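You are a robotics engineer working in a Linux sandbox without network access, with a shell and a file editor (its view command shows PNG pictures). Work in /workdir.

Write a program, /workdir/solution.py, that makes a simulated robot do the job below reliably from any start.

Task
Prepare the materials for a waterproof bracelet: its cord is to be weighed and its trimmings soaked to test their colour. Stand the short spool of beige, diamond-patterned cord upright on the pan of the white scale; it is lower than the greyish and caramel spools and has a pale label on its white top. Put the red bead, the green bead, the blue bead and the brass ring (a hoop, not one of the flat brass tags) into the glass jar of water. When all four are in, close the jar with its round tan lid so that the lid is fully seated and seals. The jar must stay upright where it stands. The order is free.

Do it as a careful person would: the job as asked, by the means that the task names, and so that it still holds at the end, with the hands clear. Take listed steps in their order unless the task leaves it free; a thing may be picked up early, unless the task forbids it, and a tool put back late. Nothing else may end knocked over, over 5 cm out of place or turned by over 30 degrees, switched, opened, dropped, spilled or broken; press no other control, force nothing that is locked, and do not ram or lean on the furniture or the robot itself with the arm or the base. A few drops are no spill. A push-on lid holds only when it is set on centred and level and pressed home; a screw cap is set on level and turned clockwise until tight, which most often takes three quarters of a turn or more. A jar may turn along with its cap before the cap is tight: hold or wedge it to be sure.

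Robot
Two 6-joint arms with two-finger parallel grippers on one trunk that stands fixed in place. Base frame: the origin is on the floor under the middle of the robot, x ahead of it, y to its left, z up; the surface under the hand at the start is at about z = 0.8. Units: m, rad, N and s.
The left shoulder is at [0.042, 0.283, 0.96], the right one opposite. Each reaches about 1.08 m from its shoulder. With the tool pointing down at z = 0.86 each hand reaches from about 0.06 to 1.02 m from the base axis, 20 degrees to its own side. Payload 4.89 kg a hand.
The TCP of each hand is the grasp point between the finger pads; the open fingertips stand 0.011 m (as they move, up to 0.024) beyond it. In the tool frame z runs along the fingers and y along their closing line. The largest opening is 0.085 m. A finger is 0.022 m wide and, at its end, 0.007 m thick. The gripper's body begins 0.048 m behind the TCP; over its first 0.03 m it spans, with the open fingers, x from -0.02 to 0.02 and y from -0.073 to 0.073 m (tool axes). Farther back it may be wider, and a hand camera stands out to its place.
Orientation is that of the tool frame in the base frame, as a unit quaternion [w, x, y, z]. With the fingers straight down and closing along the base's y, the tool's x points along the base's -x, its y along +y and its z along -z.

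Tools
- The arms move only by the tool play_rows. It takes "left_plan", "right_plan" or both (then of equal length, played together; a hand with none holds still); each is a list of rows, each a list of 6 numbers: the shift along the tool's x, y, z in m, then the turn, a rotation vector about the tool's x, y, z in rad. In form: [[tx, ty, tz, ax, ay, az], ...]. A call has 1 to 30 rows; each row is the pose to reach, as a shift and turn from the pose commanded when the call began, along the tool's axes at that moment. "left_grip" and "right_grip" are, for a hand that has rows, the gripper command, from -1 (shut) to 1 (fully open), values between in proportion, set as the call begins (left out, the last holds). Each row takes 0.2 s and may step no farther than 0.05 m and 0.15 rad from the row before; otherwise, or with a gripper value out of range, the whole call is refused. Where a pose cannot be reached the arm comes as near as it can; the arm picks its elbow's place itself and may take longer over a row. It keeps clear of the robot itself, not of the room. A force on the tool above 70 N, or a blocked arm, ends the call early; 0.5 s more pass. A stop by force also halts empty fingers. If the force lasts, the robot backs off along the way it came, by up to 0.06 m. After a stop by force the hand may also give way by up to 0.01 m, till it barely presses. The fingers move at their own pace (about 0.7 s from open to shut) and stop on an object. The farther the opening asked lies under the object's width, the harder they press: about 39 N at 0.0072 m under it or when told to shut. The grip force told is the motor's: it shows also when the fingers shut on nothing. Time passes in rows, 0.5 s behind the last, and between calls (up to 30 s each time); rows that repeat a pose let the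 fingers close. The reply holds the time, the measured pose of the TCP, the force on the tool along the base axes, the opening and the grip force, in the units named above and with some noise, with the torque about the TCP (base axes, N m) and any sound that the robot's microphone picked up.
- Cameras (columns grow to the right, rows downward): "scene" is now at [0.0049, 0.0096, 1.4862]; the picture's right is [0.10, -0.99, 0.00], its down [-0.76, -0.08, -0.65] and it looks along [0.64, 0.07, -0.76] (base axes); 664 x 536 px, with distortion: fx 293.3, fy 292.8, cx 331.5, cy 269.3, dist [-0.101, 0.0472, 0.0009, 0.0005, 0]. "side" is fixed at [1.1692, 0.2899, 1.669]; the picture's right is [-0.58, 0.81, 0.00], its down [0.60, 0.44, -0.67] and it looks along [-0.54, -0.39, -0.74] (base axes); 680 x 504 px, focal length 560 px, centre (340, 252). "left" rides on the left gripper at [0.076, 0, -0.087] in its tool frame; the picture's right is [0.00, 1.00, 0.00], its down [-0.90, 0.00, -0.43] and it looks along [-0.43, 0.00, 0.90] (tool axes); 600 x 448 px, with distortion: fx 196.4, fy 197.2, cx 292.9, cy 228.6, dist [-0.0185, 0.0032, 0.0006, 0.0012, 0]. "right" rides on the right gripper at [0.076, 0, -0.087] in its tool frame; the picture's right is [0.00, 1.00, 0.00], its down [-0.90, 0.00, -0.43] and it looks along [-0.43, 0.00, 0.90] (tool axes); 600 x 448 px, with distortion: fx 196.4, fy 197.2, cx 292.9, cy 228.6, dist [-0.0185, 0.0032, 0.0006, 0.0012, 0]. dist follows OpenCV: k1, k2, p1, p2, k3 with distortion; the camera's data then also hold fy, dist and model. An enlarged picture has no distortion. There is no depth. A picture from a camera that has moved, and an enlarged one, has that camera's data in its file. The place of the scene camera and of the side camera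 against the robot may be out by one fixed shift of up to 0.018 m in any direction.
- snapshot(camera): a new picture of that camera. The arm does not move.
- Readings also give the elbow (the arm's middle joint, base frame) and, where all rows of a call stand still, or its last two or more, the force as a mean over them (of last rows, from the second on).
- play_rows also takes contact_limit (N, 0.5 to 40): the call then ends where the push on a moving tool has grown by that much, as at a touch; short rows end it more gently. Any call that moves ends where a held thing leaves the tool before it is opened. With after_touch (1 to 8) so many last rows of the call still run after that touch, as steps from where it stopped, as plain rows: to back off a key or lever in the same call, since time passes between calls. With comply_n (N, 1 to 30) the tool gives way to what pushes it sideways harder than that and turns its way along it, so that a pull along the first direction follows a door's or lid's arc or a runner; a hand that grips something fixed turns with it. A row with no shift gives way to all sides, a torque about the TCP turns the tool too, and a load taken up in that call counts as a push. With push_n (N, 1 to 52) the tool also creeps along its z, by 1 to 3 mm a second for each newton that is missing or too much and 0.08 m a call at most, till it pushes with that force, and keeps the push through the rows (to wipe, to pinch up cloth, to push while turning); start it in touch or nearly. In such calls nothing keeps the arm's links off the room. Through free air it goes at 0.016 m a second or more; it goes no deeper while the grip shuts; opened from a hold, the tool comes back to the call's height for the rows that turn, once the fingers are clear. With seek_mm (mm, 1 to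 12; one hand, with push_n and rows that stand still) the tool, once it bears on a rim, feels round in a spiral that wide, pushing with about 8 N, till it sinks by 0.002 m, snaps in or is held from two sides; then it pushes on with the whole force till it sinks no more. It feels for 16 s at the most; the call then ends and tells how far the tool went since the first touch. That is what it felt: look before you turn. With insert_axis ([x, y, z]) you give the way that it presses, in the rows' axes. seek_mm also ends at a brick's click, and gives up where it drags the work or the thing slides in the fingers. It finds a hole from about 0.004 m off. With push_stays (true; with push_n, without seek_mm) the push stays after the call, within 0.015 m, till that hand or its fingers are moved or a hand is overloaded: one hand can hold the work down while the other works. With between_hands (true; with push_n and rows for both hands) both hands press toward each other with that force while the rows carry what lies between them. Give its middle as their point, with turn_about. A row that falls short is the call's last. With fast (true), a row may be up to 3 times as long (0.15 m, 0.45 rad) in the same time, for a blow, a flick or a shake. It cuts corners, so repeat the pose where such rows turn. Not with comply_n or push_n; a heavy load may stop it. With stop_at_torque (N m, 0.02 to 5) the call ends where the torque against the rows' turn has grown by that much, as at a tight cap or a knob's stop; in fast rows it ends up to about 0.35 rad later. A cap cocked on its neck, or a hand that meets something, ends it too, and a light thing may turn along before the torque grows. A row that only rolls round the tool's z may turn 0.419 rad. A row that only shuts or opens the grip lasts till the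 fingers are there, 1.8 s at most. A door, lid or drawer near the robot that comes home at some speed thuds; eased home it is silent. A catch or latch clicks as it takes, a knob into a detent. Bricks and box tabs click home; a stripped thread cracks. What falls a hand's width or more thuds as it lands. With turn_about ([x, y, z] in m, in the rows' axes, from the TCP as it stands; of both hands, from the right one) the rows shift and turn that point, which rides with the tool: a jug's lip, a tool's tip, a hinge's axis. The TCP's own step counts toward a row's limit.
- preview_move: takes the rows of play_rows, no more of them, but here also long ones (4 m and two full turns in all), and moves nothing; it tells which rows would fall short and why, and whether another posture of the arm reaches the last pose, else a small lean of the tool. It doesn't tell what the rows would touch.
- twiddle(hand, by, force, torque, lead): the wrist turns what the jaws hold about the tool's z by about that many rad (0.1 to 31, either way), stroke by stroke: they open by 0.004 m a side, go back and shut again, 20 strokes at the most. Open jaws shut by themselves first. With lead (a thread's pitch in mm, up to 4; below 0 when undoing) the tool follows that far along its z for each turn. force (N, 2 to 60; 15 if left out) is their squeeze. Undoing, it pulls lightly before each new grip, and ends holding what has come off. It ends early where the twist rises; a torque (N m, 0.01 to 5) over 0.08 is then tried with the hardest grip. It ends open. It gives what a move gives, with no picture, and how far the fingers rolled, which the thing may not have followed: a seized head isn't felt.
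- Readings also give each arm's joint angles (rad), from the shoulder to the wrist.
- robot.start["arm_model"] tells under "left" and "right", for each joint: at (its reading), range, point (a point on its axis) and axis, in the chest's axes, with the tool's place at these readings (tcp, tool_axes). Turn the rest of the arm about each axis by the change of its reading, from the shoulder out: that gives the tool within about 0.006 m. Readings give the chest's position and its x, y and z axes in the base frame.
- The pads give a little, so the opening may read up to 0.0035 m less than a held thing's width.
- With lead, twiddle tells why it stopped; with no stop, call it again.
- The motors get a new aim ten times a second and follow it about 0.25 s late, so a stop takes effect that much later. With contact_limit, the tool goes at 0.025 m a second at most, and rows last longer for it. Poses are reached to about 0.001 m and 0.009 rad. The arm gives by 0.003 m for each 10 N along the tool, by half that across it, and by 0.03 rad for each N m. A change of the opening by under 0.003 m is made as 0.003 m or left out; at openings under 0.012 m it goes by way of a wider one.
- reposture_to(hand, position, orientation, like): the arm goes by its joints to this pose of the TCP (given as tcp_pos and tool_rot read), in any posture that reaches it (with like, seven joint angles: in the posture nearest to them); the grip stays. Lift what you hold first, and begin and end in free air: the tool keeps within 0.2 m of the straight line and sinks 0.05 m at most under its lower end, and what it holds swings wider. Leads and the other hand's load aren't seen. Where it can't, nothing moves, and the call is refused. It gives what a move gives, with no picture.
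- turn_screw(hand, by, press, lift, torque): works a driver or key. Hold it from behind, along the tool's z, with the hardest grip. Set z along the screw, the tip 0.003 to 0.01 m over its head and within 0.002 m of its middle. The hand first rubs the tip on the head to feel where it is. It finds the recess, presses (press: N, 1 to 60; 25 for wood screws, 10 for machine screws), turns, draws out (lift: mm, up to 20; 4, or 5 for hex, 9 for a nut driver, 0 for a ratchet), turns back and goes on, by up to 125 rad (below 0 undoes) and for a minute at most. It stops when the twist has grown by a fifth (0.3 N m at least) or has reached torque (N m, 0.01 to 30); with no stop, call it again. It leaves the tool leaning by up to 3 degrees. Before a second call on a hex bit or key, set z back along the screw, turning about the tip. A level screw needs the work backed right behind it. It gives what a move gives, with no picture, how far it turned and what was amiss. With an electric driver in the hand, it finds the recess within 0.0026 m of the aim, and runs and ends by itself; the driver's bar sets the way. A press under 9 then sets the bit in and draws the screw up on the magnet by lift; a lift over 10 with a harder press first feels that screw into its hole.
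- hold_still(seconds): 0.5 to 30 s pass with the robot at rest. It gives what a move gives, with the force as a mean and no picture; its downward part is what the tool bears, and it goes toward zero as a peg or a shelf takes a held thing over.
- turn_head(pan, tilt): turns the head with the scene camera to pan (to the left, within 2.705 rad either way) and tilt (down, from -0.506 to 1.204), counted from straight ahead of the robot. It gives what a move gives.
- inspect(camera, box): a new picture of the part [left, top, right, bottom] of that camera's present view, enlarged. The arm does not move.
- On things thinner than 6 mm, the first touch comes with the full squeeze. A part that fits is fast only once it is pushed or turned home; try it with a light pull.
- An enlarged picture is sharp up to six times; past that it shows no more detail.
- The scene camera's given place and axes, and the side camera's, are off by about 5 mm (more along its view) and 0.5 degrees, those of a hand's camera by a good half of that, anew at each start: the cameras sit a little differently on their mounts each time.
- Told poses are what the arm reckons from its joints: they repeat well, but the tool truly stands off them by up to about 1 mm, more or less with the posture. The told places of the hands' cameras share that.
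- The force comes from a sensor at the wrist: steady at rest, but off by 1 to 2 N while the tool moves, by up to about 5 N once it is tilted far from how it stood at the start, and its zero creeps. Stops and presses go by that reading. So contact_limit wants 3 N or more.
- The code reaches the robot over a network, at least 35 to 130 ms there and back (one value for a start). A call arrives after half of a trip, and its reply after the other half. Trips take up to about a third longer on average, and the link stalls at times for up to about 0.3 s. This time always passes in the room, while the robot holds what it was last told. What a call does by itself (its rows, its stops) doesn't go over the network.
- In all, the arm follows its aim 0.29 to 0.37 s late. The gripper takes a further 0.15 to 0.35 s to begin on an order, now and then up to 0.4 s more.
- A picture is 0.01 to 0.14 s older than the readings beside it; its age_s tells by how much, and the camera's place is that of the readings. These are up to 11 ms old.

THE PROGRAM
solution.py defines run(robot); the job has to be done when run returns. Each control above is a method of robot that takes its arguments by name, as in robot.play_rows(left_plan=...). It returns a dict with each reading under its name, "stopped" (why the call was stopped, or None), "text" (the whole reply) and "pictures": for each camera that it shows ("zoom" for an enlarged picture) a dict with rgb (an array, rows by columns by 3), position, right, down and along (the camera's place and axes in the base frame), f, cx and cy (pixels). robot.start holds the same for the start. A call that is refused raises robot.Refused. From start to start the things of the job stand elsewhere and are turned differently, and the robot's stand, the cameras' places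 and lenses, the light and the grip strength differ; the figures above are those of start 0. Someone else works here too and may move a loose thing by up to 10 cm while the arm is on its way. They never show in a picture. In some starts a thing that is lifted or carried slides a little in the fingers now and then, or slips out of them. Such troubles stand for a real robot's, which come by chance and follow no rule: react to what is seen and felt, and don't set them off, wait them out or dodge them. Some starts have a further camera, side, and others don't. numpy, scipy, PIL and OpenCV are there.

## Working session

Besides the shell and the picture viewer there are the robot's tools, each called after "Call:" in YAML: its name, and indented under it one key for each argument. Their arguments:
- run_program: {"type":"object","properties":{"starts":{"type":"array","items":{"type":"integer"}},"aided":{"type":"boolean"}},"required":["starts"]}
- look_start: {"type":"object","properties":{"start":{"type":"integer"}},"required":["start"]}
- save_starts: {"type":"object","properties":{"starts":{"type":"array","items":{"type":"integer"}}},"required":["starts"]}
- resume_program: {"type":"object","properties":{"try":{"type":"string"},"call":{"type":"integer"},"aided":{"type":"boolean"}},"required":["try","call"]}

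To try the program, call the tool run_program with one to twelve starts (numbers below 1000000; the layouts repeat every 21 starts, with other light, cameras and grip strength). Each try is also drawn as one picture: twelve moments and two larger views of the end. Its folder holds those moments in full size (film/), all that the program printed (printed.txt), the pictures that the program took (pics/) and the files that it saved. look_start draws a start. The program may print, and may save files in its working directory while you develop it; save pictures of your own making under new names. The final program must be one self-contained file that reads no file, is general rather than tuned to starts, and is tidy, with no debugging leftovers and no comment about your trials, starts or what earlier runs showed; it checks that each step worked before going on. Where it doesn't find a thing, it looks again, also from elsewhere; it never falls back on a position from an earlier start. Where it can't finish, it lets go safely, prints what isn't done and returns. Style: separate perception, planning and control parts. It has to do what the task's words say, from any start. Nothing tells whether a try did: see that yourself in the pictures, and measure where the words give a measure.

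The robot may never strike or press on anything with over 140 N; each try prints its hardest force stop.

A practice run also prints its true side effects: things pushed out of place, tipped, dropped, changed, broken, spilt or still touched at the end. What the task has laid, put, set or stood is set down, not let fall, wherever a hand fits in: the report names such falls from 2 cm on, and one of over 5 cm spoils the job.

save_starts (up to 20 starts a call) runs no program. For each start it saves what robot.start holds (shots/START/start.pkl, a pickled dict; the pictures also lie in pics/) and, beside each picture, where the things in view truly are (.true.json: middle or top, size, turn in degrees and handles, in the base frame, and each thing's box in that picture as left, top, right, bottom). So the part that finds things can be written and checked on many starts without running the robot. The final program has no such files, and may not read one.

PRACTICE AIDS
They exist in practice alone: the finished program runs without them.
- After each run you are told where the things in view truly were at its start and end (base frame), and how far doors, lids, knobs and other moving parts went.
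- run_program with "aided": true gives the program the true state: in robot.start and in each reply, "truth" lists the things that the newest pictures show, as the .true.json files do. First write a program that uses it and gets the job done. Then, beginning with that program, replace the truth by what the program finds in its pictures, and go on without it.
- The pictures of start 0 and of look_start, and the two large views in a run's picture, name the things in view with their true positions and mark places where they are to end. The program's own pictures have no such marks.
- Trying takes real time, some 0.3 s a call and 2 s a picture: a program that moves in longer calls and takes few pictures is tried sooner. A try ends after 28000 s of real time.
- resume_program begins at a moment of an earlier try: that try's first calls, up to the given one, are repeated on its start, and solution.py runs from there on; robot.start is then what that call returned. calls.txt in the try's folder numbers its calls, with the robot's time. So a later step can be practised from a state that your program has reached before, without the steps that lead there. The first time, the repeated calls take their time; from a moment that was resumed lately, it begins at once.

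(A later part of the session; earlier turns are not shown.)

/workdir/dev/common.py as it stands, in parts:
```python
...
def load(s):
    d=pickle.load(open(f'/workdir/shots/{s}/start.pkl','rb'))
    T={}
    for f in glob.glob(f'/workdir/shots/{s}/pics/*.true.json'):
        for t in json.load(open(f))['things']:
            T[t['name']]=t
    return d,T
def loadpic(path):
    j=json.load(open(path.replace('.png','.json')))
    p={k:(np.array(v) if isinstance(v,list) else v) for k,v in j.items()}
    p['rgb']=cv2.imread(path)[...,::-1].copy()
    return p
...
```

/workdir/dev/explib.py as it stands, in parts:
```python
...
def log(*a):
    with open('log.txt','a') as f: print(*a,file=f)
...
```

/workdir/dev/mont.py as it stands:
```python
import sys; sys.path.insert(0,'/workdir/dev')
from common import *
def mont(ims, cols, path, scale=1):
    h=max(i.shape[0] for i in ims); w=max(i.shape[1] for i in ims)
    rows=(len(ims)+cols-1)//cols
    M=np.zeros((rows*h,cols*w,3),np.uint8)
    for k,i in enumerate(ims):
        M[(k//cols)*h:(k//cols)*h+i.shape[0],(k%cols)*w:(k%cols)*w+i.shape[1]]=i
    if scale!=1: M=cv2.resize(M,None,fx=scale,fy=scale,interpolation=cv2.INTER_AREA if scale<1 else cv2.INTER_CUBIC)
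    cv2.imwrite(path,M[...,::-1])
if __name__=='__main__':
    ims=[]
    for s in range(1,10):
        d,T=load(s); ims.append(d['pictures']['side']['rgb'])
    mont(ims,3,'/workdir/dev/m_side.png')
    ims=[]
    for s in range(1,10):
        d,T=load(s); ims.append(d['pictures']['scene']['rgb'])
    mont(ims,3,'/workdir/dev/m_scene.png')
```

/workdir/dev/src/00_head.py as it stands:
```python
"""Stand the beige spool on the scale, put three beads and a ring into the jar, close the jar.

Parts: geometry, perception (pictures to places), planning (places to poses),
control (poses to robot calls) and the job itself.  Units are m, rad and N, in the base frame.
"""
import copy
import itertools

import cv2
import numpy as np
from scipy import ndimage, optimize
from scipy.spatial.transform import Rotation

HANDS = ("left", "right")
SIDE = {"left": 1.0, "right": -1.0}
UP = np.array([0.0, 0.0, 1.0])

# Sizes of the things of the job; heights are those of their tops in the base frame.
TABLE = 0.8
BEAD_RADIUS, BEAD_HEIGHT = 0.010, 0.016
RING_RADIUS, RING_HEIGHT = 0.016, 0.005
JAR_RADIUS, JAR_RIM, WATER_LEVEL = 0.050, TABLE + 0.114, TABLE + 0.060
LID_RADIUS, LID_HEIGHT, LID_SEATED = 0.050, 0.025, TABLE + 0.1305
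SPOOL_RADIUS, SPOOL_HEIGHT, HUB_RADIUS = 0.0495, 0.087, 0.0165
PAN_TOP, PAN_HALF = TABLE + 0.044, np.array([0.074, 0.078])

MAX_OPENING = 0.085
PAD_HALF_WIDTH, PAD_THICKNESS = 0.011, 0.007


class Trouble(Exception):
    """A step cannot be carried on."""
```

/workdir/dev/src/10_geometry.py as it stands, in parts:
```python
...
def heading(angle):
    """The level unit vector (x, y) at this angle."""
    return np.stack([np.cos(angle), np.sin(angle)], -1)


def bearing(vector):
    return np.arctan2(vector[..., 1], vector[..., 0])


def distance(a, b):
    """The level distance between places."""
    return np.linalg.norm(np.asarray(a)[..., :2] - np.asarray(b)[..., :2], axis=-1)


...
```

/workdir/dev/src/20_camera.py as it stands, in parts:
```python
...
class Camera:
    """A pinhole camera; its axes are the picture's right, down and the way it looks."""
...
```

View /workdir/dev/a.png

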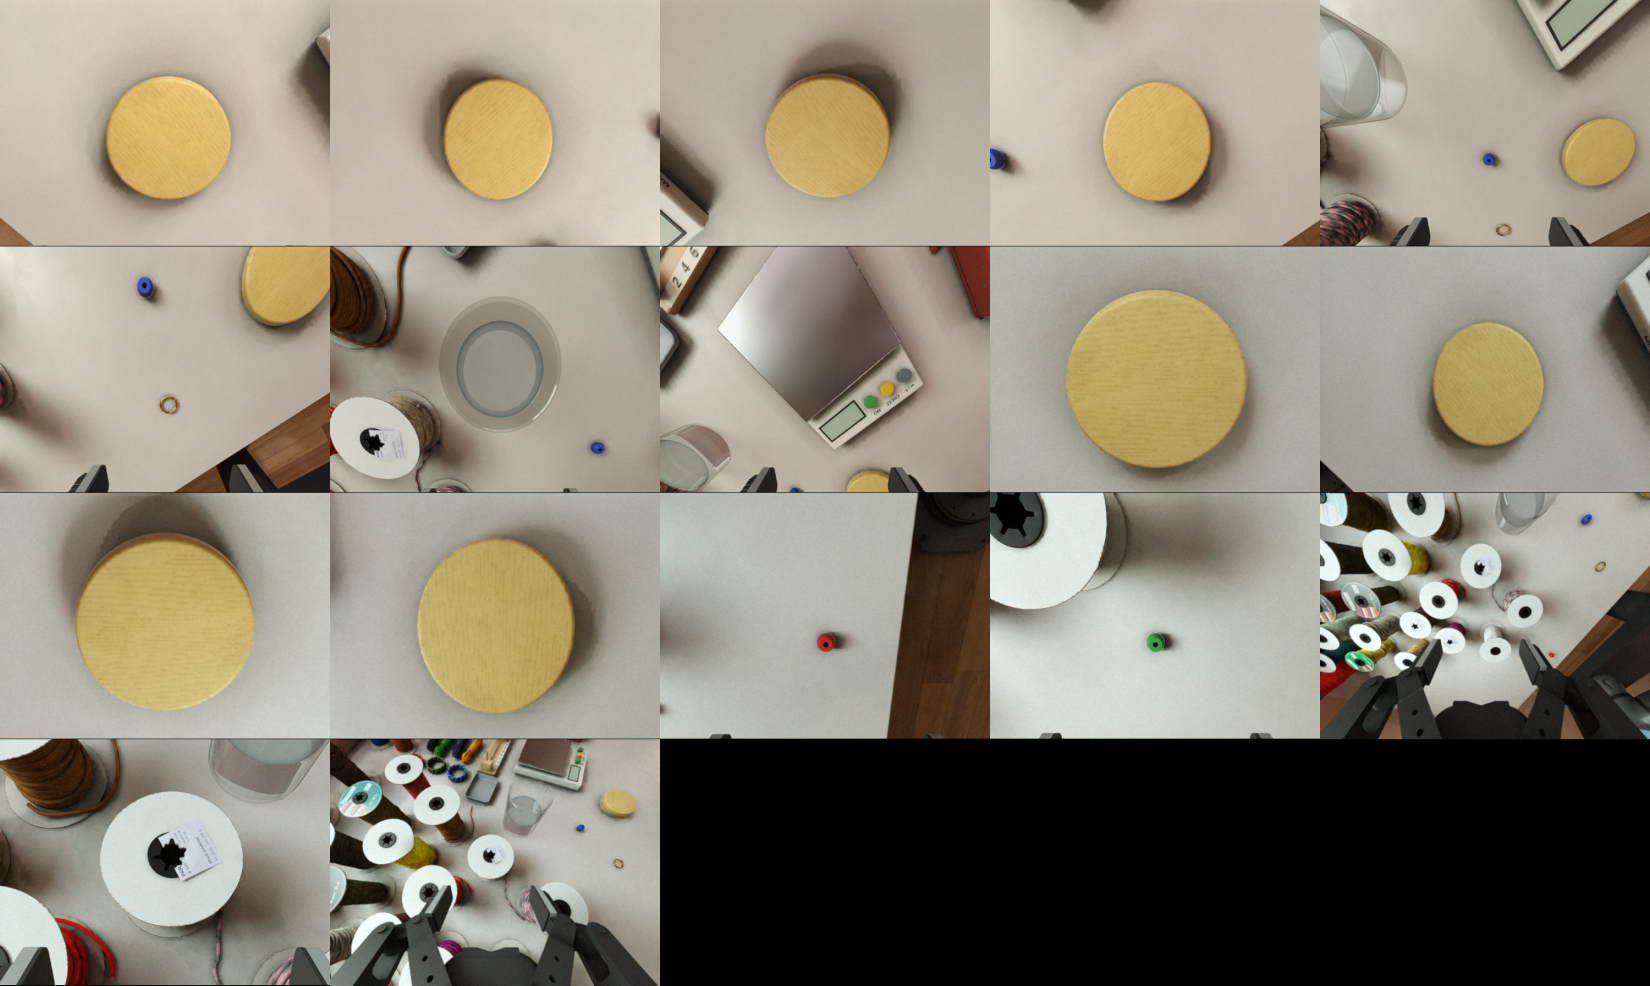

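Call:
run_program:
  starts: [11,12,13,14,15,16,17,18,19,20]
  aided: true

```text
start 11: the program ran to its end; ended at 67 s after 43 calls; force stops 0; side effects: none; picture: runs/016_start11/film.png
truly, at the start (base frame, m): beige diamond cord spool middle [0.871, 0.209, 0.843], turned -81.0 degrees; scale pan top [0.828, -0.225, 0.844], turned -90.0 degrees; red bead middle [0.433, 0.063, 0.808], turned -151.0 degrees; glass storage jar middle [0.609, 0.113, 0.857], turned -70.0 degrees; green bead middle [0.381, 0.368, 0.808], turned -81.0 degrees; blue bead middle [0.587, -0.051, 0.808], turned -107.0 degrees; brass lead ring middle [0.637, -0.061, 0.802], turned 146.0 degrees; pink camouflage cord spool middle [0.728, 0.268, 0.859], turned -63.0 degrees; white cord spool middle [0.747, 0.416, 0.856], turned -90.0 degrees
truly, at the end (base frame, m): beige diamond cord spool middle [0.871, 0.209, 0.843], turned -81.0 degrees; scale pan top [0.828, -0.225, 0.844], turned -90.0 degrees; red bead middle [0.433, 0.063, 0.808], turned -151.0 degrees; glass storage jar middle [0.609, 0.113, 0.857], turned -70.0 degrees; green bead middle [0.381, 0.368, 0.808], turned -81.0 degrees; blue bead middle [0.587, -0.051, 0.808], turned -107.0 degrees; brass lead ring middle [0.637, -0.061, 0.802], turned 146.0 degrees; press lever middle [0.83, -0.755, 1.07], turned to -0.0 degrees (shut 0.0, open 72.0); sealer's switch middle [0.732, -0.504, 0.858], slid to 0.0 (shut 0.0, open 0.016); press ram middle [0.795, -0.72, 0.93], slid to 0.0 (shut -0.001, open 0.024); sealer's wire guard middle [0.797, -0.475, 0.882], turned to -0.0 degrees (shut 0.0, open 105.0); white cord spool middle [0.747, 0.416, 0.856], turned -90.0 degrees
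truly, parts that move: press lever turns from 0 (shut) to 72 (open) degrees: -0 at the start, -0 to -0 on the way, -0 at the end; sealer's switch slides from 0 (shut) to 16 (open) mm: 0 at the start, 0 to 0 on the way, 0 at the end; press ram slides from -1 (shut) to 24 (open) mm: 0 at the start, 0 to 0 on the way, 0 at the end; sealer's wire guard turns from 0 (shut) to 105 (open) degrees: -0 at the start, -0 to -0 on the way, -0 at the end; scale's ON key slides from 0 (shut) to 4 (open) mm: -0 at the start, -0 to -0 on the way, -0 at the end; scale's ZERO key slides from 0 (shut) to 4 (open) mm: -0 at the start, -0 to -0 on the way, -0 at the end; scale's gram and metre key slides from 0 (shut) to 4 (open) mm: -0 at the start, -0 to -0 on the way, -0 at the end; scale pan slides from -2 (shut) to 8 (open) mm: -0 at the start, -0 to -0 on the way, -0 at the end

start 12: the program ran to its end; ended at 70 s after 44 calls; force stops 0; side effects: none; picture: runs/016_start12/film.png
truly, at the start (base frame, m): beige diamond cord spool middle [0.971, 0.259, 0.843], turned -81.0 degrees; scale pan top [0.929, -0.175, 0.844], turned -90.0 degrees; red bead middle [0.785, 0.107, 0.808], turned 51.0 degrees; glass storage jar middle [0.896, 0.137, 0.857], turned 91.0 degrees; green bead middle [0.768, 0.488, 0.808], turned -50.0 degrees; blue bead middle [0.611, 0.185, 0.808], turned 159.0 degrees; brass lead ring middle [0.511, 0.093, 0.802], turned -53.0 degrees; pink camouflage cord spool middle [0.828, 0.318, 0.859], turned -63.0 degrees; white cord spool middle [0.847, 0.466, 0.856], turned -90.0 degrees; lid middle [0.65, -0.08, 0.813], turned -90.0 degrees
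truly, at the end (base frame, m): beige diamond cord spool middle [0.971, 0.259, 0.843], turned -81.0 degrees; scale pan top [0.929, -0.175, 0.844], turned -90.0 degrees; red bead middle [0.785, 0.107, 0.808], turned 51.0 degrees; glass storage jar middle [0.896, 0.137, 0.857], turned 91.0 degrees; green bead middle [0.768, 0.488, 0.808], turned -50.0 degrees; blue bead middle [0.611, 0.185, 0.808], turned 159.0 degrees; brass lead ring middle [0.511, 0.093, 0.802], turned -53.0 degrees
truly, parts that move: scale's ON key slides from 0 (shut) to 4 (open) mm: -0 at the start, -0 to -0 on the way, -0 at the end; scale's ZERO key slides from 0 (shut) to 4 (open) mm: -0 at the start, -0 to -0 on the way, -0 at the end; scale's gram and metre key slides from 0 (shut) to 4 (open) mm: -0 at the start, -0 to -0 on the way, -0 at the end; scale pan slides from -2 (shut) to 8 (open) mm: -0 at the start, -0 to -0 on the way, -0 at the end; sealer's switch slides from 0 (shut) to 16 (open) mm: 0 at the start, 0 to 0 on the way, 0 at the end; sealer's wire guard turns from 0 (shut) to 105 (open) degrees: -0 at the start, -0 to -0 on the way, -0 at the end; jig's thumb screw turns from 0 (shut) to 90 (open) degrees: 0 at the start, 0 to 0 on the way, 0 at the end

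start 13: the program ran to its end; ended at 71 s after 44 calls; force stops 0; side effects: none; picture: runs/016_start13/film.png
truly, at the start (base frame, m): beige diamond cord spool middle [0.921, 0.109, 0.843], turned -81.0 degrees; scale pan top [0.879, -0.325, 0.844], turned -90.0 degrees; red bead middle [0.493, 0.092, 0.808], turned 162.0 degrees; glass storage jar middle [0.821, -0.051, 0.857], turned -147.0 degrees; green bead middle [0.533, 0.181, 0.808], turned 69.0 degrees; blue bead middle [0.688, 0.034, 0.808], turned -163.0 degrees; brass lead ring middle [0.479, -0.125, 0.802], turned -168.0 degrees; lid middle [0.6, -0.23, 0.813], turned -90.0 degrees; pink camouflage cord spool middle [0.778, 0.168, 0.859], turned -63.0 degrees; white cord spool middle [0.797, 0.316, 0.856], turned -90.0 degrees; scale's ON key middle [0.763, -0.335, 0.838], slid to -0.0 (shut 0.0, open 0.004); scale's ZERO key middle [0.763, -0.363, 0.838], slid to -0.0 (shut 0.0, open 0.004); scale's gram and metre key middle [0.763, -0.391, 0.838], slid to -0.0 (shut 0.0, open 0.004)
truly, at the end (base frame, m): beige diamond cord spool middle [0.921, 0.109, 0.843], turned -81.0 degrees; scale pan top [0.879, -0.325, 0.844], turned -90.0 degrees; red bead middle [0.493, 0.092, 0.808], turned 162.0 degrees; glass storage jar middle [0.821, -0.051, 0.857], turned -147.0 degrees; green bead middle [0.533, 0.181, 0.808], turned 69.0 degrees; blue bead middle [0.688, 0.034, 0.808], turned -163.0 degrees; brass lead ring middle [0.479, -0.125, 0.802], turned -168.0 degrees; sealer's switch middle [0.782, -0.604, 0.858], slid to 0.0 (shut 0.0, open 0.016)
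truly, parts that move: scale's ON key slides from 0 (shut) to 4 (open) mm: -0 at the start, -0 to -0 on the way, -0 at the end; scale's ZERO key slides from 0 (shut) to 4 (open) mm: -0 at the start, -0 to -0 on the way, -0 at the end; scale's gram and metre key slides from 0 (shut) to 4 (open) mm: -0 at the start, -0 to -0 on the way, -0 at the end; sealer's switch slides from 0 (shut) to 16 (open) mm: 0 at the start, 0 to 0 on the way, 0 at the end; scale pan slides from -2 (shut) to 8 (open) mm: -0 at the start, -0 to -0 on the way, -0 at the end; sealer's wire guard turns from 0 (shut) to 105 (open) degrees: -0 at the start, -0 to -0 on the way, -0 at the end; jig's thumb screw turns from 0 (shut) to 90 (open) degrees: 0 at the start, 0 to 0 on the way, 0 at the end

start 14: the program ran to its end; ended at 72 s after 43 calls; force stops 0; side effects: none; picture: runs/016_start14/film.png
truly, at the start (base frame, m): beige diamond cord spool middle [0.867, 0.055, 0.843], turned 14.0 degrees; scale pan top [0.828, -0.325, 0.844], turned -90.0 degrees; red bead middle [0.38, 0.066, 0.808], turned 134.0 degrees; glass storage jar middle [0.571, -0.091, 0.857], turned 104.0 degrees; green bead middle [0.45, 0.21, 0.808], turned -127.0 degrees; blue bead middle [0.512, 0.221, 0.808], turned 67.0 degrees; brass lead ring middle [0.676, -0.179, 0.802], turned 39.0 degrees; pink camouflage cord spool middle [0.728, 0.168, 0.859], turned -63.0 degrees; white cord spool middle [0.747, 0.316, 0.856], turned -90.0 degrees; lid middle [0.55, -0.23, 0.813], turned -90.0 degrees; pink camouflage cord end middle [0.784, 0.172, 0.804]
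truly, at the end (base frame, m): beige diamond cord spool middle [0.867, 0.055, 0.843], turned 14.0 degrees; scale pan top [0.828, -0.325, 0.844], turned -90.0 degrees; red bead middle [0.38, 0.066, 0.808], turned 134.0 degrees; glass storage jar middle [0.571, -0.091, 0.857], turned 104.0 degrees; green bead middle [0.45, 0.21, 0.808], turned -127.0 degrees; blue bead middle [0.512, 0.221, 0.808], turned 67.0 degrees; brass lead ring middle [0.676, -0.179, 0.802], turned 39.0 degrees; sealer's switch middle [0.732, -0.604, 0.858], slid to 0.0 (shut 0.0, open 0.016); sealer's wire guard middle [0.797, -0.575, 0.882], turned to -0.0 degrees (shut 0.0, open 105.0); scale's gram and metre key middle [0.713, -0.391, 0.838], slid to -0.0 (shut 0.0, open 0.004)
truly, parts that move: sealer's switch slides from 0 (shut) to 16 (open) mm: 0 at the start, 0 to 0 on the way, 0 at the end; sealer's wire guard turns from 0 (shut) to 105 (open) degrees: -0 at the start, -0 to -0 on the way, -0 at the end; scale's gram and metre key slides from 0 (shut) to 4 (open) mm: -0 at the start, -0 to -0 on the way, -0 at the end; scale's ON key slides from 0 (shut) to 4 (open) mm: -0 at the start, -0 to -0 on the way, -0 at the end; scale's ZERO key slides from 0 (shut) to 4 (open) mm: -0 at the start, -0 to -0 on the way, -0 at the end; scale pan slides from -2 (shut) to 8 (open) mm: -0 at the start, -0 to -0 on the way, -0 at the end; jig's thumb screw turns from 0 (shut) to 90 (open) degrees: 0 at the start, 0 to 0 on the way, 0 at the end

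start 15: the program ran to its end; ended at 68 s after 43 calls; force stops 0; side effects: none; picture: runs/016_start15/film.png
truly, at the start (base frame, m): beige diamond cord spool middle [0.876, 0.049, 0.843], turned 70.0 degrees; scale pan top [0.828, -0.325, 0.844], turned -90.0 degrees; red bead middle [0.428, 0.095, 0.808], turned 124.0 degrees; glass storage jar middle [0.675, -0.042, 0.857], turned 19.0 degrees; green bead middle [0.523, 0.148, 0.808], turned 52.0 degrees; blue bead middle [0.497, -0.145, 0.808], turned -140.0 degrees; brass lead ring middle [0.406, -0.09, 0.802], turned 17.0 degrees; pink camouflage cord spool middle [0.728, 0.168, 0.859], turned -63.0 degrees; white cord spool middle [0.747, 0.316, 0.856], turned -90.0 degrees; lid middle [0.55, -0.23, 0.813], turned -90.0 degrees; scale's ON key middle [0.713, -0.335, 0.838], slid to -0.0 (shut 0.0, open 0.004); scale's ZERO key middle [0.713, -0.363, 0.838], slid to -0.0 (shut 0.0, open 0.004); scale's gram and metre key middle [0.713, -0.391, 0.838], slid to -0.0 (shut 0.0, open 0.004); pink camouflage cord end middle [0.784, 0.172, 0.804]
truly, at the end (base frame, m): beige diamond cord spool middle [0.876, 0.049, 0.843], turned 70.0 degrees; scale pan top [0.828, -0.325, 0.844], turned -90.0 degrees; red bead middle [0.428, 0.095, 0.808], turned 124.0 degrees; glass storage jar middle [0.675, -0.042, 0.857], turned 19.0 degrees; green bead middle [0.523, 0.148, 0.808], turned 52.0 degrees; blue bead middle [0.497, -0.145, 0.808], turned -140.0 degrees; brass lead ring middle [0.406, -0.09, 0.802], turned 17.0 degrees; sealer's switch middle [0.732, -0.604, 0.858], slid to 0.0 (shut 0.0, open 0.016); sealer's wire guard middle [0.797, -0.575, 0.882], turned to -0.0 degrees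 (shut 0.0, open 105.0); scale's gram and metre key middle [0.713, -0.391, 0.838], slid to -0.0 (shut 0.0, open 0.004)
truly, parts that move: scale's ON key slides from 0 (shut) to 4 (open) mm: -0 at the start, -0 to -0 on the way, -0 at the end; scale's ZERO key slides from 0 (shut) to 4 (open) mm: -0 at the start, -0 to -0 on the way, -0 at the end; scale's gram and metre key slides from 0 (shut) to 4 (open) mm: -0 at the start, -0 to -0 on the way, -0 at the end; sealer's switch slides from 0 (shut) to 16 (open) mm: 0 at the start, 0 to 0 on the way, 0 at the end; sealer's wire guard turns from 0 (shut) to 105 (open) degrees: -0 at the start, -0 to -0 on the way, -0 at the end; scale pan slides from -2 (shut) to 8 (open) mm: -0 at the start, -0 to -0 on the way, -0 at the end; jig's thumb screw turns from 0 (shut) to 90 (open) degrees: 0 at the start, 0 to 0 on the way, 0 at the end

start 16: the program ran to its end; ended at 71 s after 43 calls; force stops 0; side effects: none; picture: runs/016_start16/film.png
truly, at the start (base frame, m): beige diamond cord spool middle [0.869, 0.127, 0.843], turned 90.0 degrees; scale pan top [0.829, -0.275, 0.844], turned -90.0 degrees; red bead middle [0.542, 0.231, 0.808], turned 148.0 degrees; glass storage jar middle [0.808, -0.103, 0.857], turned -8.0 degrees; green bead middle [0.534, 0.373, 0.808], turned -43.0 degrees; blue bead middle [0.612, 0.108, 0.808], turned 37.0 degrees; brass lead ring middle [0.414, 0.003, 0.802], turned 152.0 degrees; lid middle [0.55, -0.18, 0.813], turned -90.0 degrees; scale's ON key middle [0.713, -0.285, 0.838], slid to -0.0 (shut 0.0, open 0.004); scale's ZERO key middle [0.713, -0.313, 0.838], slid to -0.0 (shut 0.0, open 0.004); scale's gram and metre key middle [0.713, -0.341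, 0.838], slid to -0.0 (shut 0.0, open 0.004); pink camouflage cord spool middle [0.728, 0.218, 0.859], turned -63.0 degrees; white cord spool middle [0.747, 0.366, 0.856], turned -90.0 degrees; cord scale middle [0.795, -0.275, 0.815], turned -90.0 degrees
truly, at the end (base frame, m): beige diamond cord spool middle [0.869, 0.127, 0.843], turned 90.0 degrees; scale pan top [0.829, -0.275, 0.844], turned -90.0 degrees; red bead middle [0.542, 0.231, 0.808], turned 148.0 degrees; glass storage jar middle [0.808, -0.103, 0.857], turned -8.0 degrees; green bead middle [0.534, 0.373, 0.808], turned -43.0 degrees; blue bead middle [0.612, 0.108, 0.808], turned 37.0 degrees; brass lead ring middle [0.414, 0.003, 0.802], turned 152.0 degrees; sealer's switch middle [0.732, -0.554, 0.858], slid to 0.0 (shut 0.0, open 0.016); press lever middle [0.83, -0.805, 1.07], turned to -0.0 degrees (shut 0.0, open 72.0); sealer's wire guard middle [0.798, -0.525, 0.882], turned to -0.0 degrees (shut 0.0, open 105.0); press ram middle [0.795, -0.77, 0.93], slid to 0.0 (shut -0.001, open 0.024)
truly, parts that move: scale's ON key slides from 0 (shut) to 4 (open) mm: -0 at the start, -0 to -0 on the way, -0 at the end; scale's ZERO key slides from 0 (shut) to 4 (open) mm: -0 at the start, -0 to -0 on the way, -0 at the end; scale's gram and metre key slides from 0 (shut) to 4 (open) mm: -0 at the start, -0 to -0 on the way, -0 at the end; sealer's switch slides from 0 (shut) to 16 (open) mm: 0 at the start, 0 to 0 on the way, 0 at the end; press lever turns from 0 (shut) to 72 (open) degrees: -0 at the start, -0 to -0 on the way, -0 at the end; sealer's wire guard turns from 0 (shut) to 105 (open) degrees: -0 at the start, -0 to -0 on the way, -0 at the end; press ram slides from -1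 (shut) to 24 (open) mm: 0 at the start, 0 to 0 on the way, 0 at the end; scale pan slides from -2 (shut) to 8 (open) mm: -0 at the start, -0 to -0 on the way, -0 at the end

start 17: the program ran to its end; ended at 67 s after 41 calls; force stops 0; side effects: none; picture: runs/016_start17/film.png
truly, at the start (base frame, m): beige diamond cord spool middle [0.975, 0.005, 0.843], turned 48.0 degrees; scale pan top [0.928, -0.375, 0.844], turned -90.0 degrees; red bead middle [0.661, 0.119, 0.808], turned -54.0 degrees; glass storage jar middle [0.781, -0.12, 0.857], turned 116.0 degrees; green bead middle [0.679, 0.007, 0.808], turned -35.0 degrees; blue bead middle [0.485, -0.082, 0.808], turned 12.0 degrees; brass lead ring middle [0.602, -0.1, 0.802], turned 133.0 degrees; lid middle [0.65, -0.28, 0.813], turned -90.0 degrees
truly, at the end (base frame, m): beige diamond cord spool middle [0.975, 0.005, 0.843], turned 48.0 degrees; scale pan top [0.928, -0.375, 0.844], turned -90.0 degrees; red bead middle [0.661, 0.119, 0.808], turned -54.0 degrees; glass storage jar middle [0.781, -0.12, 0.857], turned 116.0 degrees; green bead middle [0.679, 0.007, 0.808], turned -35.0 degrees; blue bead middle [0.485, -0.082, 0.808], turned 12.0 degrees; brass lead ring middle [0.602, -0.1, 0.802], turned 133.0 degrees
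truly, parts that move: scale's ON key slides from 0 (shut) to 4 (open) mm: -0 at the start, -0 to -0 on the way, -0 at the end; scale's ZERO key slides from 0 (shut) to 4 (open) mm: -0 at the start, -0 to -0 on the way, -0 at the end; scale's gram and metre key slides from 0 (shut) to 4 (open) mm: -0 at the start, -0 to -0 on the way, -0 at the end; scale pan slides from -2 (shut) to 8 (open) mm: -0 at the start, -0 to -0 on the way, -0 at the end; sealer's switch slides from 0 (shut) to 16 (open) mm: 0 at the start, 0 to 0 on the way, 0 at the end; sealer's wire guard turns from 0 (shut) to 105 (open) degrees: -0 at the start, -0 to -0 on the way, -0 at the end; jig's thumb screw turns from 0 (shut) to 90 (open) degrees: 0 at the start, 0 to 0 on the way, 0 at the end

start 18: the program ran to its end; ended at 69 s after 43 calls; force stops 0; side effects: none; picture: runs/016_start18/film.png
truly, at the start (base frame, m): beige diamond cord spool middle [0.88, 0.017, 0.843], turned 72.0 degrees; scale pan top [0.828, -0.375, 0.844], turned -90.0 degrees; red bead middle [0.493, -0.153, 0.808], turned 89.0 degrees; glass storage jar middle [0.492, -0.027, 0.857], turned 78.0 degrees; green bead middle [0.613, -0.041, 0.808], turned -120.0 degrees; blue bead middle [0.704, -0.01, 0.808], turned -66.0 degrees; brass lead ring middle [0.413, -0.306, 0.802], turned 123.0 degrees; lid middle [0.55, -0.28, 0.813], turned -90.0 degrees; pink camouflage cord spool middle [0.728, 0.118, 0.859], turned -63.0 degrees; scale's ON key middle [0.713, -0.385, 0.838], slid to -0.0 (shut 0.0, open 0.004); scale's ZERO key middle [0.713, -0.413, 0.838], slid to -0.0 (shut 0.0, open 0.004); scale's gram and metre key middle [0.713, -0.441, 0.838], slid to -0.0 (shut 0.0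, open 0.004)
truly, at the end (base frame, m): beige diamond cord spool middle [0.88, 0.017, 0.843], turned 72.0 degrees; scale pan top [0.828, -0.375, 0.844], turned -90.0 degrees; red bead middle [0.493, -0.153, 0.808], turned 89.0 degrees; glass storage jar middle [0.492, -0.027, 0.857], turned 78.0 degrees; green bead middle [0.613, -0.041, 0.808], turned -120.0 degrees; blue bead middle [0.704, -0.01, 0.808], turned -66.0 degrees; brass lead ring middle [0.413, -0.306, 0.802], turned 123.0 degrees; sealer's switch middle [0.732, -0.654, 0.858], slid to 0.0 (shut 0.0, open 0.016); scale's gram and metre key middle [0.713, -0.441, 0.838], slid to -0.0 (shut 0.0, open 0.004); sealer's wire guard middle [0.797, -0.625, 0.882], turned to -0.0 degrees (shut 0.0, open 105.0); scale's ZERO key middle [0.713, -0.413, 0.838], slid to -0.0 (shut 0.0, open 0.004)
truly, parts that move: scale's ON key slides from 0 (shut) to 4 (open) mm: -0 at the start, -0 to -0 on the way, -0 at the end; scale's ZERO key slides from 0 (shut) to 4 (open) mm: -0 at the start, -0 to -0 on the way, -0 at the end; scale's gram and metre key slides from 0 (shut) to 4 (open) mm: -0 at the start, -0 to -0 on the way, -0 at the end; sealer's switch slides from 0 (shut) to 16 (open) mm: 0 at the start, 0 to 0 on the way, 0 at the end; sealer's wire guard turns from 0 (shut) to 105 (open) degrees: -0 at the start, -0 to -0 on the way, -0 at the end; scale pan slides from -2 (shut) to 8 (open) mm: -0 at the start, -0 to -0 on the way, -0 at the end; jig's thumb screw turns from 0 (shut) to 90 (open) degrees: 0 at the start, 0 to 0 on the way, 0 at the end

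start 19: the program ran to its end; ended at 71 s after 44 calls; force stops 0; side effects: none; picture: runs/016_start19/film.png
truly, at the start (base frame, m): beige diamond cord spool middle [0.921, 0.109, 0.843], turned -81.0 degrees; scale pan top [0.878, -0.325, 0.844], turned -90.0 degrees; red bead middle [0.57, 0.13, 0.808], turned -90.0 degrees; glass storage jar middle [0.65, -0.05, 0.857], turned -90.0 degrees; green bead middle [0.59, 0.23, 0.808], turned -90.0 degrees; blue bead middle [0.53, 0.03, 0.808], turned -90.0 degrees; brass lead ring middle [0.52, -0.11, 0.802], turned -90.0 degrees; lid middle [0.6, -0.23, 0.813], turned -90.0 degrees; scale's ON key middle [0.763, -0.335, 0.838], slid to -0.0 (shut 0.0, open 0.004); scale's ZERO key middle [0.763, -0.363, 0.838], slid to -0.0 (shut 0.0, open 0.004); scale's gram and metre key middle [0.763, -0.391, 0.838], slid to -0.0 (shut 0.0, open 0.004)
truly, at the end (base frame, m): beige diamond cord spool middle [0.921, 0.109, 0.843], turned -81.0 degrees; scale pan top [0.878, -0.325, 0.844], turned -90.0 degrees; red bead middle [0.57, 0.13, 0.808], turned -90.0 degrees; glass storage jar middle [0.65, -0.05, 0.857], turned -90.0 degrees; green bead middle [0.59, 0.23, 0.808], turned -90.0 degrees; blue bead middle [0.53, 0.03, 0.808], turned -90.0 degrees; brass lead ring middle [0.52, -0.11, 0.802], turned -90.0 degrees; sealer's switch middle [0.782, -0.604, 0.858], slid to 0.0 (shut 0.0, open 0.016)
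truly, parts that move: scale's ON key slides from 0 (shut) to 4 (open) mm: -0 at the start, -0 to -0 on the way, -0 at the end; scale's ZERO key slides from 0 (shut) to 4 (open) mm: -0 at the start, -0 to -0 on the way, -0 at the end; scale's gram and metre key slides from 0 (shut) to 4 (open) mm: -0 at the start, -0 to -0 on the way, -0 at the end; sealer's switch slides from 0 (shut) to 16 (open) mm: 0 at the start, 0 to 0 on the way, 0 at the end; scale pan slides from -2 (shut) to 8 (open) mm: -0 at the start, -0 to -0 on the way, -0 at the end; sealer's wire guard turns from 0 (shut) to 105 (open) degrees: -0 at the start, -0 to -0 on the way, -0 at the end; jig's thumb screw turns from 0 (shut) to 90 (open) degrees: 0 at the start, 0 to 0 on the way, 0 at the end

start 20: the program ran to its end; ended at 68 s after 44 calls; force stops 0; side effects: none; picture: runs/016_start20/film.png
truly, at the start (base frame, m): beige diamond cord spool middle [0.942, 0.123, 0.843], turned -98.0 degrees; scale pan top [0.878, -0.275, 0.844], turned -90.0 degrees; red bead middle [0.565, 0.248, 0.808], turned 132.0 degrees; glass storage jar middle [0.751, -0.01, 0.857], turned 37.0 degrees; green bead middle [0.454, 0.141, 0.808], turned 89.0 degrees; blue bead middle [0.626, 0.189, 0.808], turned 77.0 degrees; brass lead ring middle [0.546, -0.086, 0.802], turned 137.0 degrees; lid middle [0.6, -0.18, 0.813], turned -90.0 degrees; scale's ON key middle [0.763, -0.285, 0.838], slid to -0.0 (shut 0.0, open 0.004); scale's ZERO key middle [0.763, -0.313, 0.838], slid to -0.0 (shut 0.0, open 0.004); scale's gram and metre key middle [0.763, -0.341, 0.838], slid to -0.0 (shut 0.0, open 0.004); cord scale middle [0.845, -0.275, 0.815], turned -90.0 degrees; scale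 pan middle [0.878, -0.275, 0.841], slid to -0.0 (shut -0.002, open 0.008); pink camouflage cord spool middle [0.778, 0.218, 0.859], turned -63.0 degrees
truly, at the end (base frame, m): beige diamond cord spool middle [0.942, 0.123, 0.843], turned -98.0 degrees; scale pan top [0.878, -0.275, 0.844], turned -90.0 degrees; red bead middle [0.565, 0.248, 0.808], turned 132.0 degrees; glass storage jar middle [0.751, -0.01, 0.857], turned 37.0 degrees; green bead middle [0.454, 0.141, 0.808], turned 89.0 degrees; blue bead middle [0.626, 0.189, 0.808], turned 77.0 degrees; brass lead ring middle [0.546, -0.086, 0.802], turned 137.0 degrees; sealer's switch middle [0.782, -0.554, 0.858], slid to 0.0 (shut 0.0, open 0.016)
truly, parts that move: scale's ON key slides from 0 (shut) to 4 (open) mm: -0 at the start, -0 to -0 on the way, -0 at the end; scale's ZERO key slides from 0 (shut) to 4 (open) mm: -0 at the start, -0 to -0 on the way, -0 at the end; scale's gram and metre key slides from 0 (shut) to 4 (open) mm: -0 at the start, -0 to -0 on the way, -0 at the end; scale pan slides from -2 (shut) to 8 (open) mm: -0 at the start, -0 to -0 on the way, -0 at the end; sealer's switch slides from 0 (shut) to 16 (open) mm: 0 at the start, 0 to 0 on the way, 0 at the end; sealer's wire guard turns from 0 (shut) to 105 (open) degrees: -0 at the start, -0 to -0 on the way, -0 at the end; jig's thumb screw turns from 0 (shut) to 90 (open) degrees: 0 at the start, 0 to 0 on the way, 0 at the end
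```

```bash
cd /workdir/dev && cat > src/22_detect.py <<'E'

class View:
    """Pictures taken from one place, with the cameras that took them."""

    def __init__(self, pictures, cameras):
        self.cameras, self.position = cameras, cameras[0].position
        self.images = [cv2.GaussianBlur(picture["rgb"].astype(np.float32), (0, 0), 0.7) for picture in pictures]
        pixels = np.concatenate([image[::4, ::4].reshape(-1, 3) for image in self.images]) + 1
        pale = pixels[saturation(pixels) <= max(0.25, np.quantile(saturation(pixels), 0.2))]
        self.white = np.median(pale[pale.sum(1) >= np.quantile(pale.sum(1), 0.4)], axis=0)

    def colours(self, points):
        """The colours at a 2-D array of points; black where no picture shows them."""
        colours = np.zeros(points.shape, np.float32)
        margin = np.zeros(points.shape[:2])
        for image, camera in zip(self.images, self.cameras):
            pixels = camera.pixels(points)
            inside = np.minimum(pixels, camera.size - 1 - pixels).min(-1)
            taken = cv2.remap(image, (pixels - 0.5).astype(np.float32), None, cv2.INTER_LINEAR,
                              borderMode=cv2.BORDER_REPLICATE)
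            colours[inside > margin] = taken[inside > margin]
            margin = np.maximum(margin, inside)
        return (colours + 1) / self.white

    def around(self, centre, radii, count=120):
        """The angles of so many spokes round a centre, and the colours [spoke, radius] on them."""
        angles = np.linspace(0, 2 * np.pi, count, endpoint=False)
        level = centre[:2] + heading(angles)[:, None] * np.asarray(radii)[:, None]
        return angles, self.colours(np.dstack([level, np.full(level.shape[:2], centre[2])]))

    def slide(self, place, z):
        """The point at height z that this view shows at the same spot as the place."""
        return self.position + (place - self.position) * (z - self.position[2]) / (place[2] - self.position[2])


class Plan:
    """A view redrawn on the level plane at height z, within `half` of a centre."""

    def __init__(self, view, centre, half, z, cell):
        half = np.broadcast_to(half, 2)
        xs, ys = (np.arange(centre[i] - half[i], centre[i] + half[i], cell) for i in (0, 1))
        self.points = np.dstack([*np.meshgrid(xs, ys, indexing="ij"), np.full((len(xs), len(ys)), z)])
        self.colours, self.cell = view.colours(self.points), cell

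    def band(self, inner, outer):
        """A kernel that averages between two radii, and the bearing of each of its cells."""
        steps = np.arange(-np.ceil(outer / self.cell), np.ceil(outer / self.cell) + 1) * self.cell
        x, y = np.meshgrid(steps, steps, indexing="ij")
        kernel = (np.hypot(x, y) >= inner) & (np.hypot(x, y) <= outer)
        return kernel / kernel.sum(), np.arctan2(y, x)

    def mean(self, values, inner, outer):
        """For each cell, the mean of the values between two radii round it."""
        return cv2.filter2D(values.astype(np.float32), -1, self.band(inner, outer)[0])

    def circles(self, radius):
        """For each cell, how much of a circle round it runs along edges (1 is all of it)."""
        shade = cv2.GaussianBlur(np.log(self.colours.mean(-1) + 0.05), (0, 0), 0.8)
        slope = np.gradient(shade, axis=0) + 1j * np.gradient(shade, axis=1)
        grain = slope ** 2 / (abs(slope) ** 2 + 0.012 ** 2)
        kernel, angle = self.band(radius - 1.5 * self.cell, radius + 1.5 * self.cell)
        return (cv2.filter2D(grain.real.astype(np.float32), -1, kernel * np.cos(2 * angle))
                + cv2.filter2D(grain.imag.astype(np.float32), -1, kernel * np.sin(2 * angle)))

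    def peaks(self, score, least, apart):
        """The places where a score is highest within `apart` and at least `least`, best first."""
        top = (score == ndimage.maximum_filter(score, int(2 * apart / self.cell))) & (score >= least)
        places = []
        for place in self.points[top][np.argsort(-score[top])]:
            if all(distance(place, other) > apart for other in places):
                places.append(place)
        return places

    def blobs(self, mask, least, most):
        """The middles of the roundish patches of a mask whose area lies between two bounds."""
        mask = cv2.morphologyEx(mask.astype(np.uint8), cv2.MORPH_OPEN, np.ones((3, 3), np.uint8))
        places = []
        for outline in cv2.findContours(mask, cv2.RETR_EXTERNAL, cv2.CHAIN_APPROX_NONE)[0]:
            moments = cv2.moments(cv2.convexHull(outline))
            filled = moments["m00"] / (np.pi * cv2.minEnclosingCircle(outline)[1] ** 2)
            if least < moments["m00"] * self.cell ** 2 < most and filled > 0.45:
                cells = np.array([moments["m01"], moments["m10"], 0.0]) / moments["m00"]
                places.append(self.points[0, 0] + cells * self.cell)
        return places


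def saturation(colours):
    return 1 - colours.min(-1) / colours.max(-1)


def yellowness(colours):
    red, green, blue = np.moveaxis(colours, -1, 0)
    return (np.minimum(red, 1.15 * green) - blue) / (colours.max(-1) + 0.05)


def is_yellow(colours, least=0.25):
    return (yellowness(colours) > least) & (colours[..., 0] > 0.95 * colours[..., 1])


def is_colour(colours, name):
    red, green, blue = np.moveaxis(colours + 0.02, -1, 0)
    if name == "red":
        return (red > 1.8 * green) & (red > 1.8 * blue) & (green - blue < 0.12 * red)
    if name == "green":
        return (green > 1.4 * red) & (green > 1.2 * blue)
    return (blue > 1.7 * red) & (blue > 1.4 * green)


def is_bare(colours):
    """Whether colours could be those of the bare table, in light or shade."""
    return (saturation(colours) < 0.28) & (colours.mean(-1) > 0.3)


def fit_circle(points, radius=None):
    """The centre and radius that most of the level points agree on, and the share that does."""
    def misses(circle):
        return distance(points, circle) - (radius or circle[2])
    guess = np.r_[points.mean(0), np.median(distance(points, points.mean(0)))]
    for scale in (0.002, 0.0004):
        guess = optimize.least_squares(misses, guess, loss="cauchy", f_scale=scale).x
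    return guess[:2], radius or guess[2], np.mean(abs(misses(guess)) < 0.0008)


def trace_edge(view, centre, radius, reach, shade):
    """On spokes round a centre, the points near a radius where `shade` falls most steeply outward."""
    radii = np.arange(radius - reach, radius + reach, 0.0001)
    angles, colours = view.around(centre, radii)
    fall = -ndimage.gaussian_filter1d(shade(colours), 3, axis=1, order=1, mode="nearest")
    return centre[:2] + heading(angles) * radii[fall.argmax(1), None]


def find_beads(view, colour, centre, half, z=TABLE + BEAD_HEIGHT / 2):
    """The places of beads of one colour that have mostly bare table round them."""
    plan = Plan(view, centre, half, z, 0.001 if np.max(half) > 0.1 else 0.0004)
    return [place for place in plan.blobs(is_colour(plan.colours, colour), 90e-6, 650e-6)
            if is_bare(view.around(place, [0.018, 0.022, 0.026])[1]).mean() > 0.45]


def find_rings(view, centre, half, z=TABLE + RING_HEIGHT / 2):
    """The places of brass hoops; a flat tag has no hole and does not count."""
    plan = Plan(view, centre, half, z, 0.001 if np.max(half) > 0.1 else 0.0004)
    brass = np.clip(yellowness(plan.colours) / 0.4, 0, 1)
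    beside = np.maximum(plan.mean(brass, 0, RING_RADIUS - 0.008), plan.mean(brass, RING_RADIUS + 0.003, RING_RADIUS + 0.008))
    places = plan.peaks(plan.mean(brass, RING_RADIUS - 0.004, RING_RADIUS) - beside, 0.3, 0.02)
    hoop = RING_RADIUS + np.linspace(-0.004, 0, 5)
    return [place for place in places if is_yellow(view.around(place, hoop)[1], 0.2).any(1).mean() > 0.8]


def find_lids(view, centre, half, z=TABLE + LID_HEIGHT):
    """The places of round tan discs of the lid's size."""
    plan = Plan(view, centre, half, z, 0.002)
    tan = is_yellow(plan.colours) & (plan.colours.max(-1) > 0.45)
    score = plan.mean(tan, 0, LID_RADIUS) - plan.mean(tan, LID_RADIUS + 0.002, LID_RADIUS + 0.02)
    return plan.peaks(score, 0.7, 0.05)


def find_spool_tops(view, centre, half, z, least=0.3):
    """The places of white discs with a dark hub."""
    plan = Plan(view, centre, half, z, 0.002)
    light = np.log(plan.colours.mean(-1) + 0.05)
    flange = plan.mean(light, HUB_RADIUS + 0.008, SPOOL_RADIUS - 0.008)
    white = plan.mean(is_bare(plan.colours), HUB_RADIUS + 0.008, SPOOL_RADIUS - 0.008) > 0.9
    hub = flange - plan.mean(light, 0, HUB_RADIUS - 0.004) > 0.35
    circles = np.max([plan.circles(SPOOL_RADIUS + more) for more in (-0.003, 0, 0.003)], axis=0)
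    return plan.peaks(circles * (white & hub), least, 0.06)


def find_jars(view, centre, half):
    """The places of clear jars: circles at the rim and the water's edge, with nothing coloured or dark within."""
    rim, water = (Plan(view, centre, half, z, 0.002) for z in (JAR_RIM, WATER_LEVEL))
    clear = np.minimum(*(plan.mean(is_bare(plan.colours), 0, JAR_RADIUS) for plan in (rim, water))) > 0.7
    score = rim.circles(JAR_RADIUS - 0.001) + water.circles(JAR_RADIUS - 0.003)
    return rim.peaks(score * clear, 0.3, 0.06)


def find_scales(view, centre, half):
    """The pan's middle and the bearing of the scale's back, from its green and yellow keys."""
    plan = Plan(view, centre, half, PAN_TOP - 0.002, 0.001)
    greens = plan.blobs(is_colour(plan.colours, "green"), 90e-6, 450e-6)
    yellows = plan.blobs(is_yellow(plan.colours, 0.4), 90e-6, 450e-6)
    scales = []
    for green, yellow in itertools.product(greens, yellows):
        if abs(distance(green, yellow) - KEY_SPACING) < 0.004:
            back = bearing(green - yellow) - np.pi / 2
            pan = green[:2] + KEY_TO_PAN[0] * heading(back) + KEY_TO_PAN[1] * heading(back + np.pi / 2)
            scales.append((np.r_[pan, PAN_TOP], back))
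    return scales

E
sed -i 's/^RING_RADIUS, RING_HEIGHT = .*/RING_RADIUS, RING_HEIGHT = 0.0147, 0.004/; s/^PAN_TOP, PAN_HALF = .*/PAN_TOP, PAN_HALF = TABLE + 0.044, 0.074\nKEY_SPACING, KEY_TO_PAN = 0.028, (0.115, 0.010)/' src/00_head.py
cat > data.py <<'E'
import sys,glob,pickle,time,os
sys.path.insert(0,'/workdir/dev')
from common import loadpic,load
exec(''.join(open(f).read() for f in sorted(glob.glob('/workdir/dev/src/[0-4]*.py'))))
RUNS=[f'/workdir/runs/015_start{s}' for s in range(11)]+[f'/workdir/runs/016_start{s}' for s in range(11,21)]
SP='beige diamond cord spool'; JAR='glass storage jar'; RING='brass lead ring'
def shots(d):
    M=pickle.load(open(d+'/meta.pkl','rb')); F=[f for f in sorted(glob.glob(d+'/pics/*.png')) if '/000_' not in f]
    for m,f in zip(M,F): m['file']=f
    return M
def tp(m,n):
    t=m['truth'][n]; return np.array(t.get('centre',t.get('top')))
def view(ms):
    P=[loadpic(m['file']) for m in ms]; return View(P,[Camera(p) for p in P])
def errs(L,t,k=3): return [tuple(int(v) for v in np.round((p[:2]-t[:2])*1000)) for p in L[:k]]
E
cat > ev_scene.py <<'E'
from data import *
for d in RUNS:
    M=shots(d); m=M[4]; v=view(M[1:5]); c,h=np.array([0.7,0]),(0.45,0.6)
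    t0=time.time(); out=[]
    for col in('red','green','blue'): out.append(f"{col[0]}{errs(find_beads(v,col,c,h),tp(m,col+' bead'))}")
    out.append(f"o{errs(find_rings(v,c,h),tp(m,RING))}")
    out.append(f"lid{errs(find_lids(v,c,h),tp(m,'lid'))}")
    out.append(f"jar{errs(find_jars(v,c,h),tp(m,JAR),2)}")
    S=find_scales(v,c,h); out.append(f"sc{errs([s[0] for s in S],tp(m,'scale pan'))}{[int(np.degrees(s[1])) for s in S]}")
    S=find_spool_tops(v,c,h,0.887); out.append(f"sp{len(S)}{errs(sorted(S,key=lambda p:distance(p,tp(m,SP))),tp(m,SP),1)}")
    print(d.split('start')[1],' '.join(out).replace(', ',','),f'{time.time()-t0:.1f}s')
E
python3 ev_scene.py
```

```text
0 r[(11,0)] g[(220,-619),(13,1)] b[(555,-31),(491,191),(12,-5)] o[(10,-4)] lid[(4,-4)] jar[(12,413),(72,-17)] sc[(7,-6)][0] sp8[(18,-3)] 4.1s
1 r[(12,14)] g[(89,-773),(20,15)] b[(470,-44),(455,-56),(16,1)] o[(11,3)] lid[(6,0)] jar[(-68,371),(-48,5)] sc[(11,-5)][0] sp9[(23,5)] 3.8s
2 r[(3,-1)] g[(253,-419),(1,-1)] b[(4,-1)] o[(3,-1)] lid[(-4,2)] jar[(228,418),(8,-2)] sc[(-2,3)][0] sp8[(-4,-1)] 3.8s
3 r[(-7,3)] g[(269,-731),(-5,8)] b[(707,-278),(693,-289),(-8,3)] o[(-8,-3)] lid[(-8,-4)] jar[(16,407),(-56,9)] sc[(-5,-5)][1] sp9[(1,3)] 2.9s
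4 r[(0,3)] g[(253,-781),(0,7)] b[(0,4)] o[(4,4)] lid[(2,4),(498,402)] jar[(27,435),(-57,17)] sc[(5,7)][1] sp7[(4,9)] 2.8s
5 r[(-4,-4)] g[(134,-601),(-1,-2)] b[(690,27),(0,-9)] o[(-2,-6)] lid[(-4,-8)] jar[(138,396),(6,-10)] sc[(-2,-8)][0] sp10[(0,-5)] 2.9s
6 r[(575,421),(10,-4)] g[(210,-728),(16,7)] b[(12,-3)] o[(12,-6)] lid[(12,-10)] jar[(23,-5),(117,319)] sc[(15,-12)][0] sp9[(25,-2)] 3.0s
7 r[(364,-626),(7,-4)] g[(323,-718),(12,-1)] b[(608,-228),(548,336),(547,9)] o[(10,-6)] lid[(2,-4)] jar[(36,362),(342,398)] sc[(7,-7)][0] sp8[(14,-5)] 2.8s
8 r[(15,11)] g[(210,-714),(18,11)] b[(640,-272),(621,-273),(607,-285)] o[(11,6)] lid[(8,-2)] jar[(184,425),(18,-5)] sc[(14,-7)][0] sp9[(29,3)] 2.8s
9 r[(668,114),(11,0)] g[(277,-420),(12,0)] b[(12,0)] o[(13,-3)] lid[(6,0)] jar[(84,318),(18,-4)] sc[(9,0)][0] sp10[(11,1)] 2.8s
10 r[(6,3)] g[(340,-529),(7,8)] b[(691,-242),(678,-254),(7,7)] o[(7,-1),(521,-422)] lid[(6,0)] jar[(181,216),(15,8)] sc[(12,-2)][0] sp10[(16,5)] 2.9s
11 r[(509,410),(500,459),(333,-641)] g[(359,-619),(-10,6)] b[(503,12),(490,-2),(-6,-1)] o[(-7,-2)] lid[(-10,-2)] jar[(-3,-1),(211,-137)] sc[(-9,-2)][0] sp9[(-5,3)] 2.9s
12 r[(14,-8)] g[(98,-694),(20,1)] b[(15,-5)] o[(12,-7)] lid[(10,-10)] jar[(-54,-17),(-30,329)] sc[(12,-13)][0] sp6[(23,-3)] 2.8s
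13 r[(517,316),(7,-4)] g[(278,-542),(9,-3)] b[(11,-5)] o[(8,-6)] lid[(4,-6)] jar[(-17,365),(-57,-1)] sc[(7,-8)][0] sp9[(13,-3)] 2.8s
14 r[(580,307),(573,358),(2,14)] g[(294,-545),(5,16)] b[(579,-346),(5,16)] o[(1,14)] lid[(-4,16)] jar[(181,421),(5,15)] sc[(-7,18)][0] sp11[(1,13)] 2.8s
15 r[(14,11)] g[(245,-495),(16,12)] b[(610,1),(17,7)] o[(14,8)] lid[(14,6)] jar[(91,372),(25,6)] sc[(18,6)][0] sp10[(24,11)] 2.9s
16 r[(14,4)] g[(234,-677),(18,9)] b[(513,-198),(499,-210),(402,39)] o[(13,1)] lid[(12,-2)] jar[(-40,477),(-44,9)] sc[(16,0)][1] sp9[(27,5)] 3.1s
17 r[(18,11)] g[(191,-410),(17,9)] b[(15,8)] o[(17,6)] lid[(12,4)] jar[(93,400),(197,422)] sc[(14,1)][0] sp6[(29,7)] 3.2s
18 r[(-1,-1)] g[(134,-365),(-2,1)] b[(-2,1)] o[(-2,-3)] lid[(-2,-2)] jar[(2,-1),(254,295)] sc[(-3,0)][0] sp10[(0,1)] 3.8s
19 r[(1,0)] g[(209,-582),(4,1)] b[(611,-170),(1,0)] o[(2,-2)] lid[(-2,0)] jar[(152,368),(8,-4)] sc[(-4,4)][1] sp9[(5,1)] 4.3s
20 r[(26,2)] g[(376,-455),(24,1)] b[(28,0)] o[(25,-6)] lid[(22,-8),(548,386)] jar[(83,380),(189,396)] sc[(26,-11)][0] sp6[(40,-3)] 4.0s
```

```bash
cd /workdir/dev && cat > /tmp/v.py <<'E'
import sys; sys.path.insert(0,'/workdir/dev')
from data import *
from mont import mont
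ims=[]
for d in RUNS:
    M=shots(d); m=M[4]; v=view(M[1:5])
    off=find_rings(v,tp(m,RING),0.11)[0]-tp(m,RING)
    p=Plan(v,tp(m,JAR)+off,(0.14,0.09),WATER_LEVEL,0.001)
    ims.append(np.clip(p.colours[::-1,::-1]*170,0,255).astype(np.uint8)[:280,:180])
rows=[np.hstack(ims[i:i+7]) for i in (0,7,14)]
cv2.imwrite('/workdir/dev/a.png',np.vstack(rows)[...,::-1])
E
python3 /tmp/v.py
```

```text
(no output)
```

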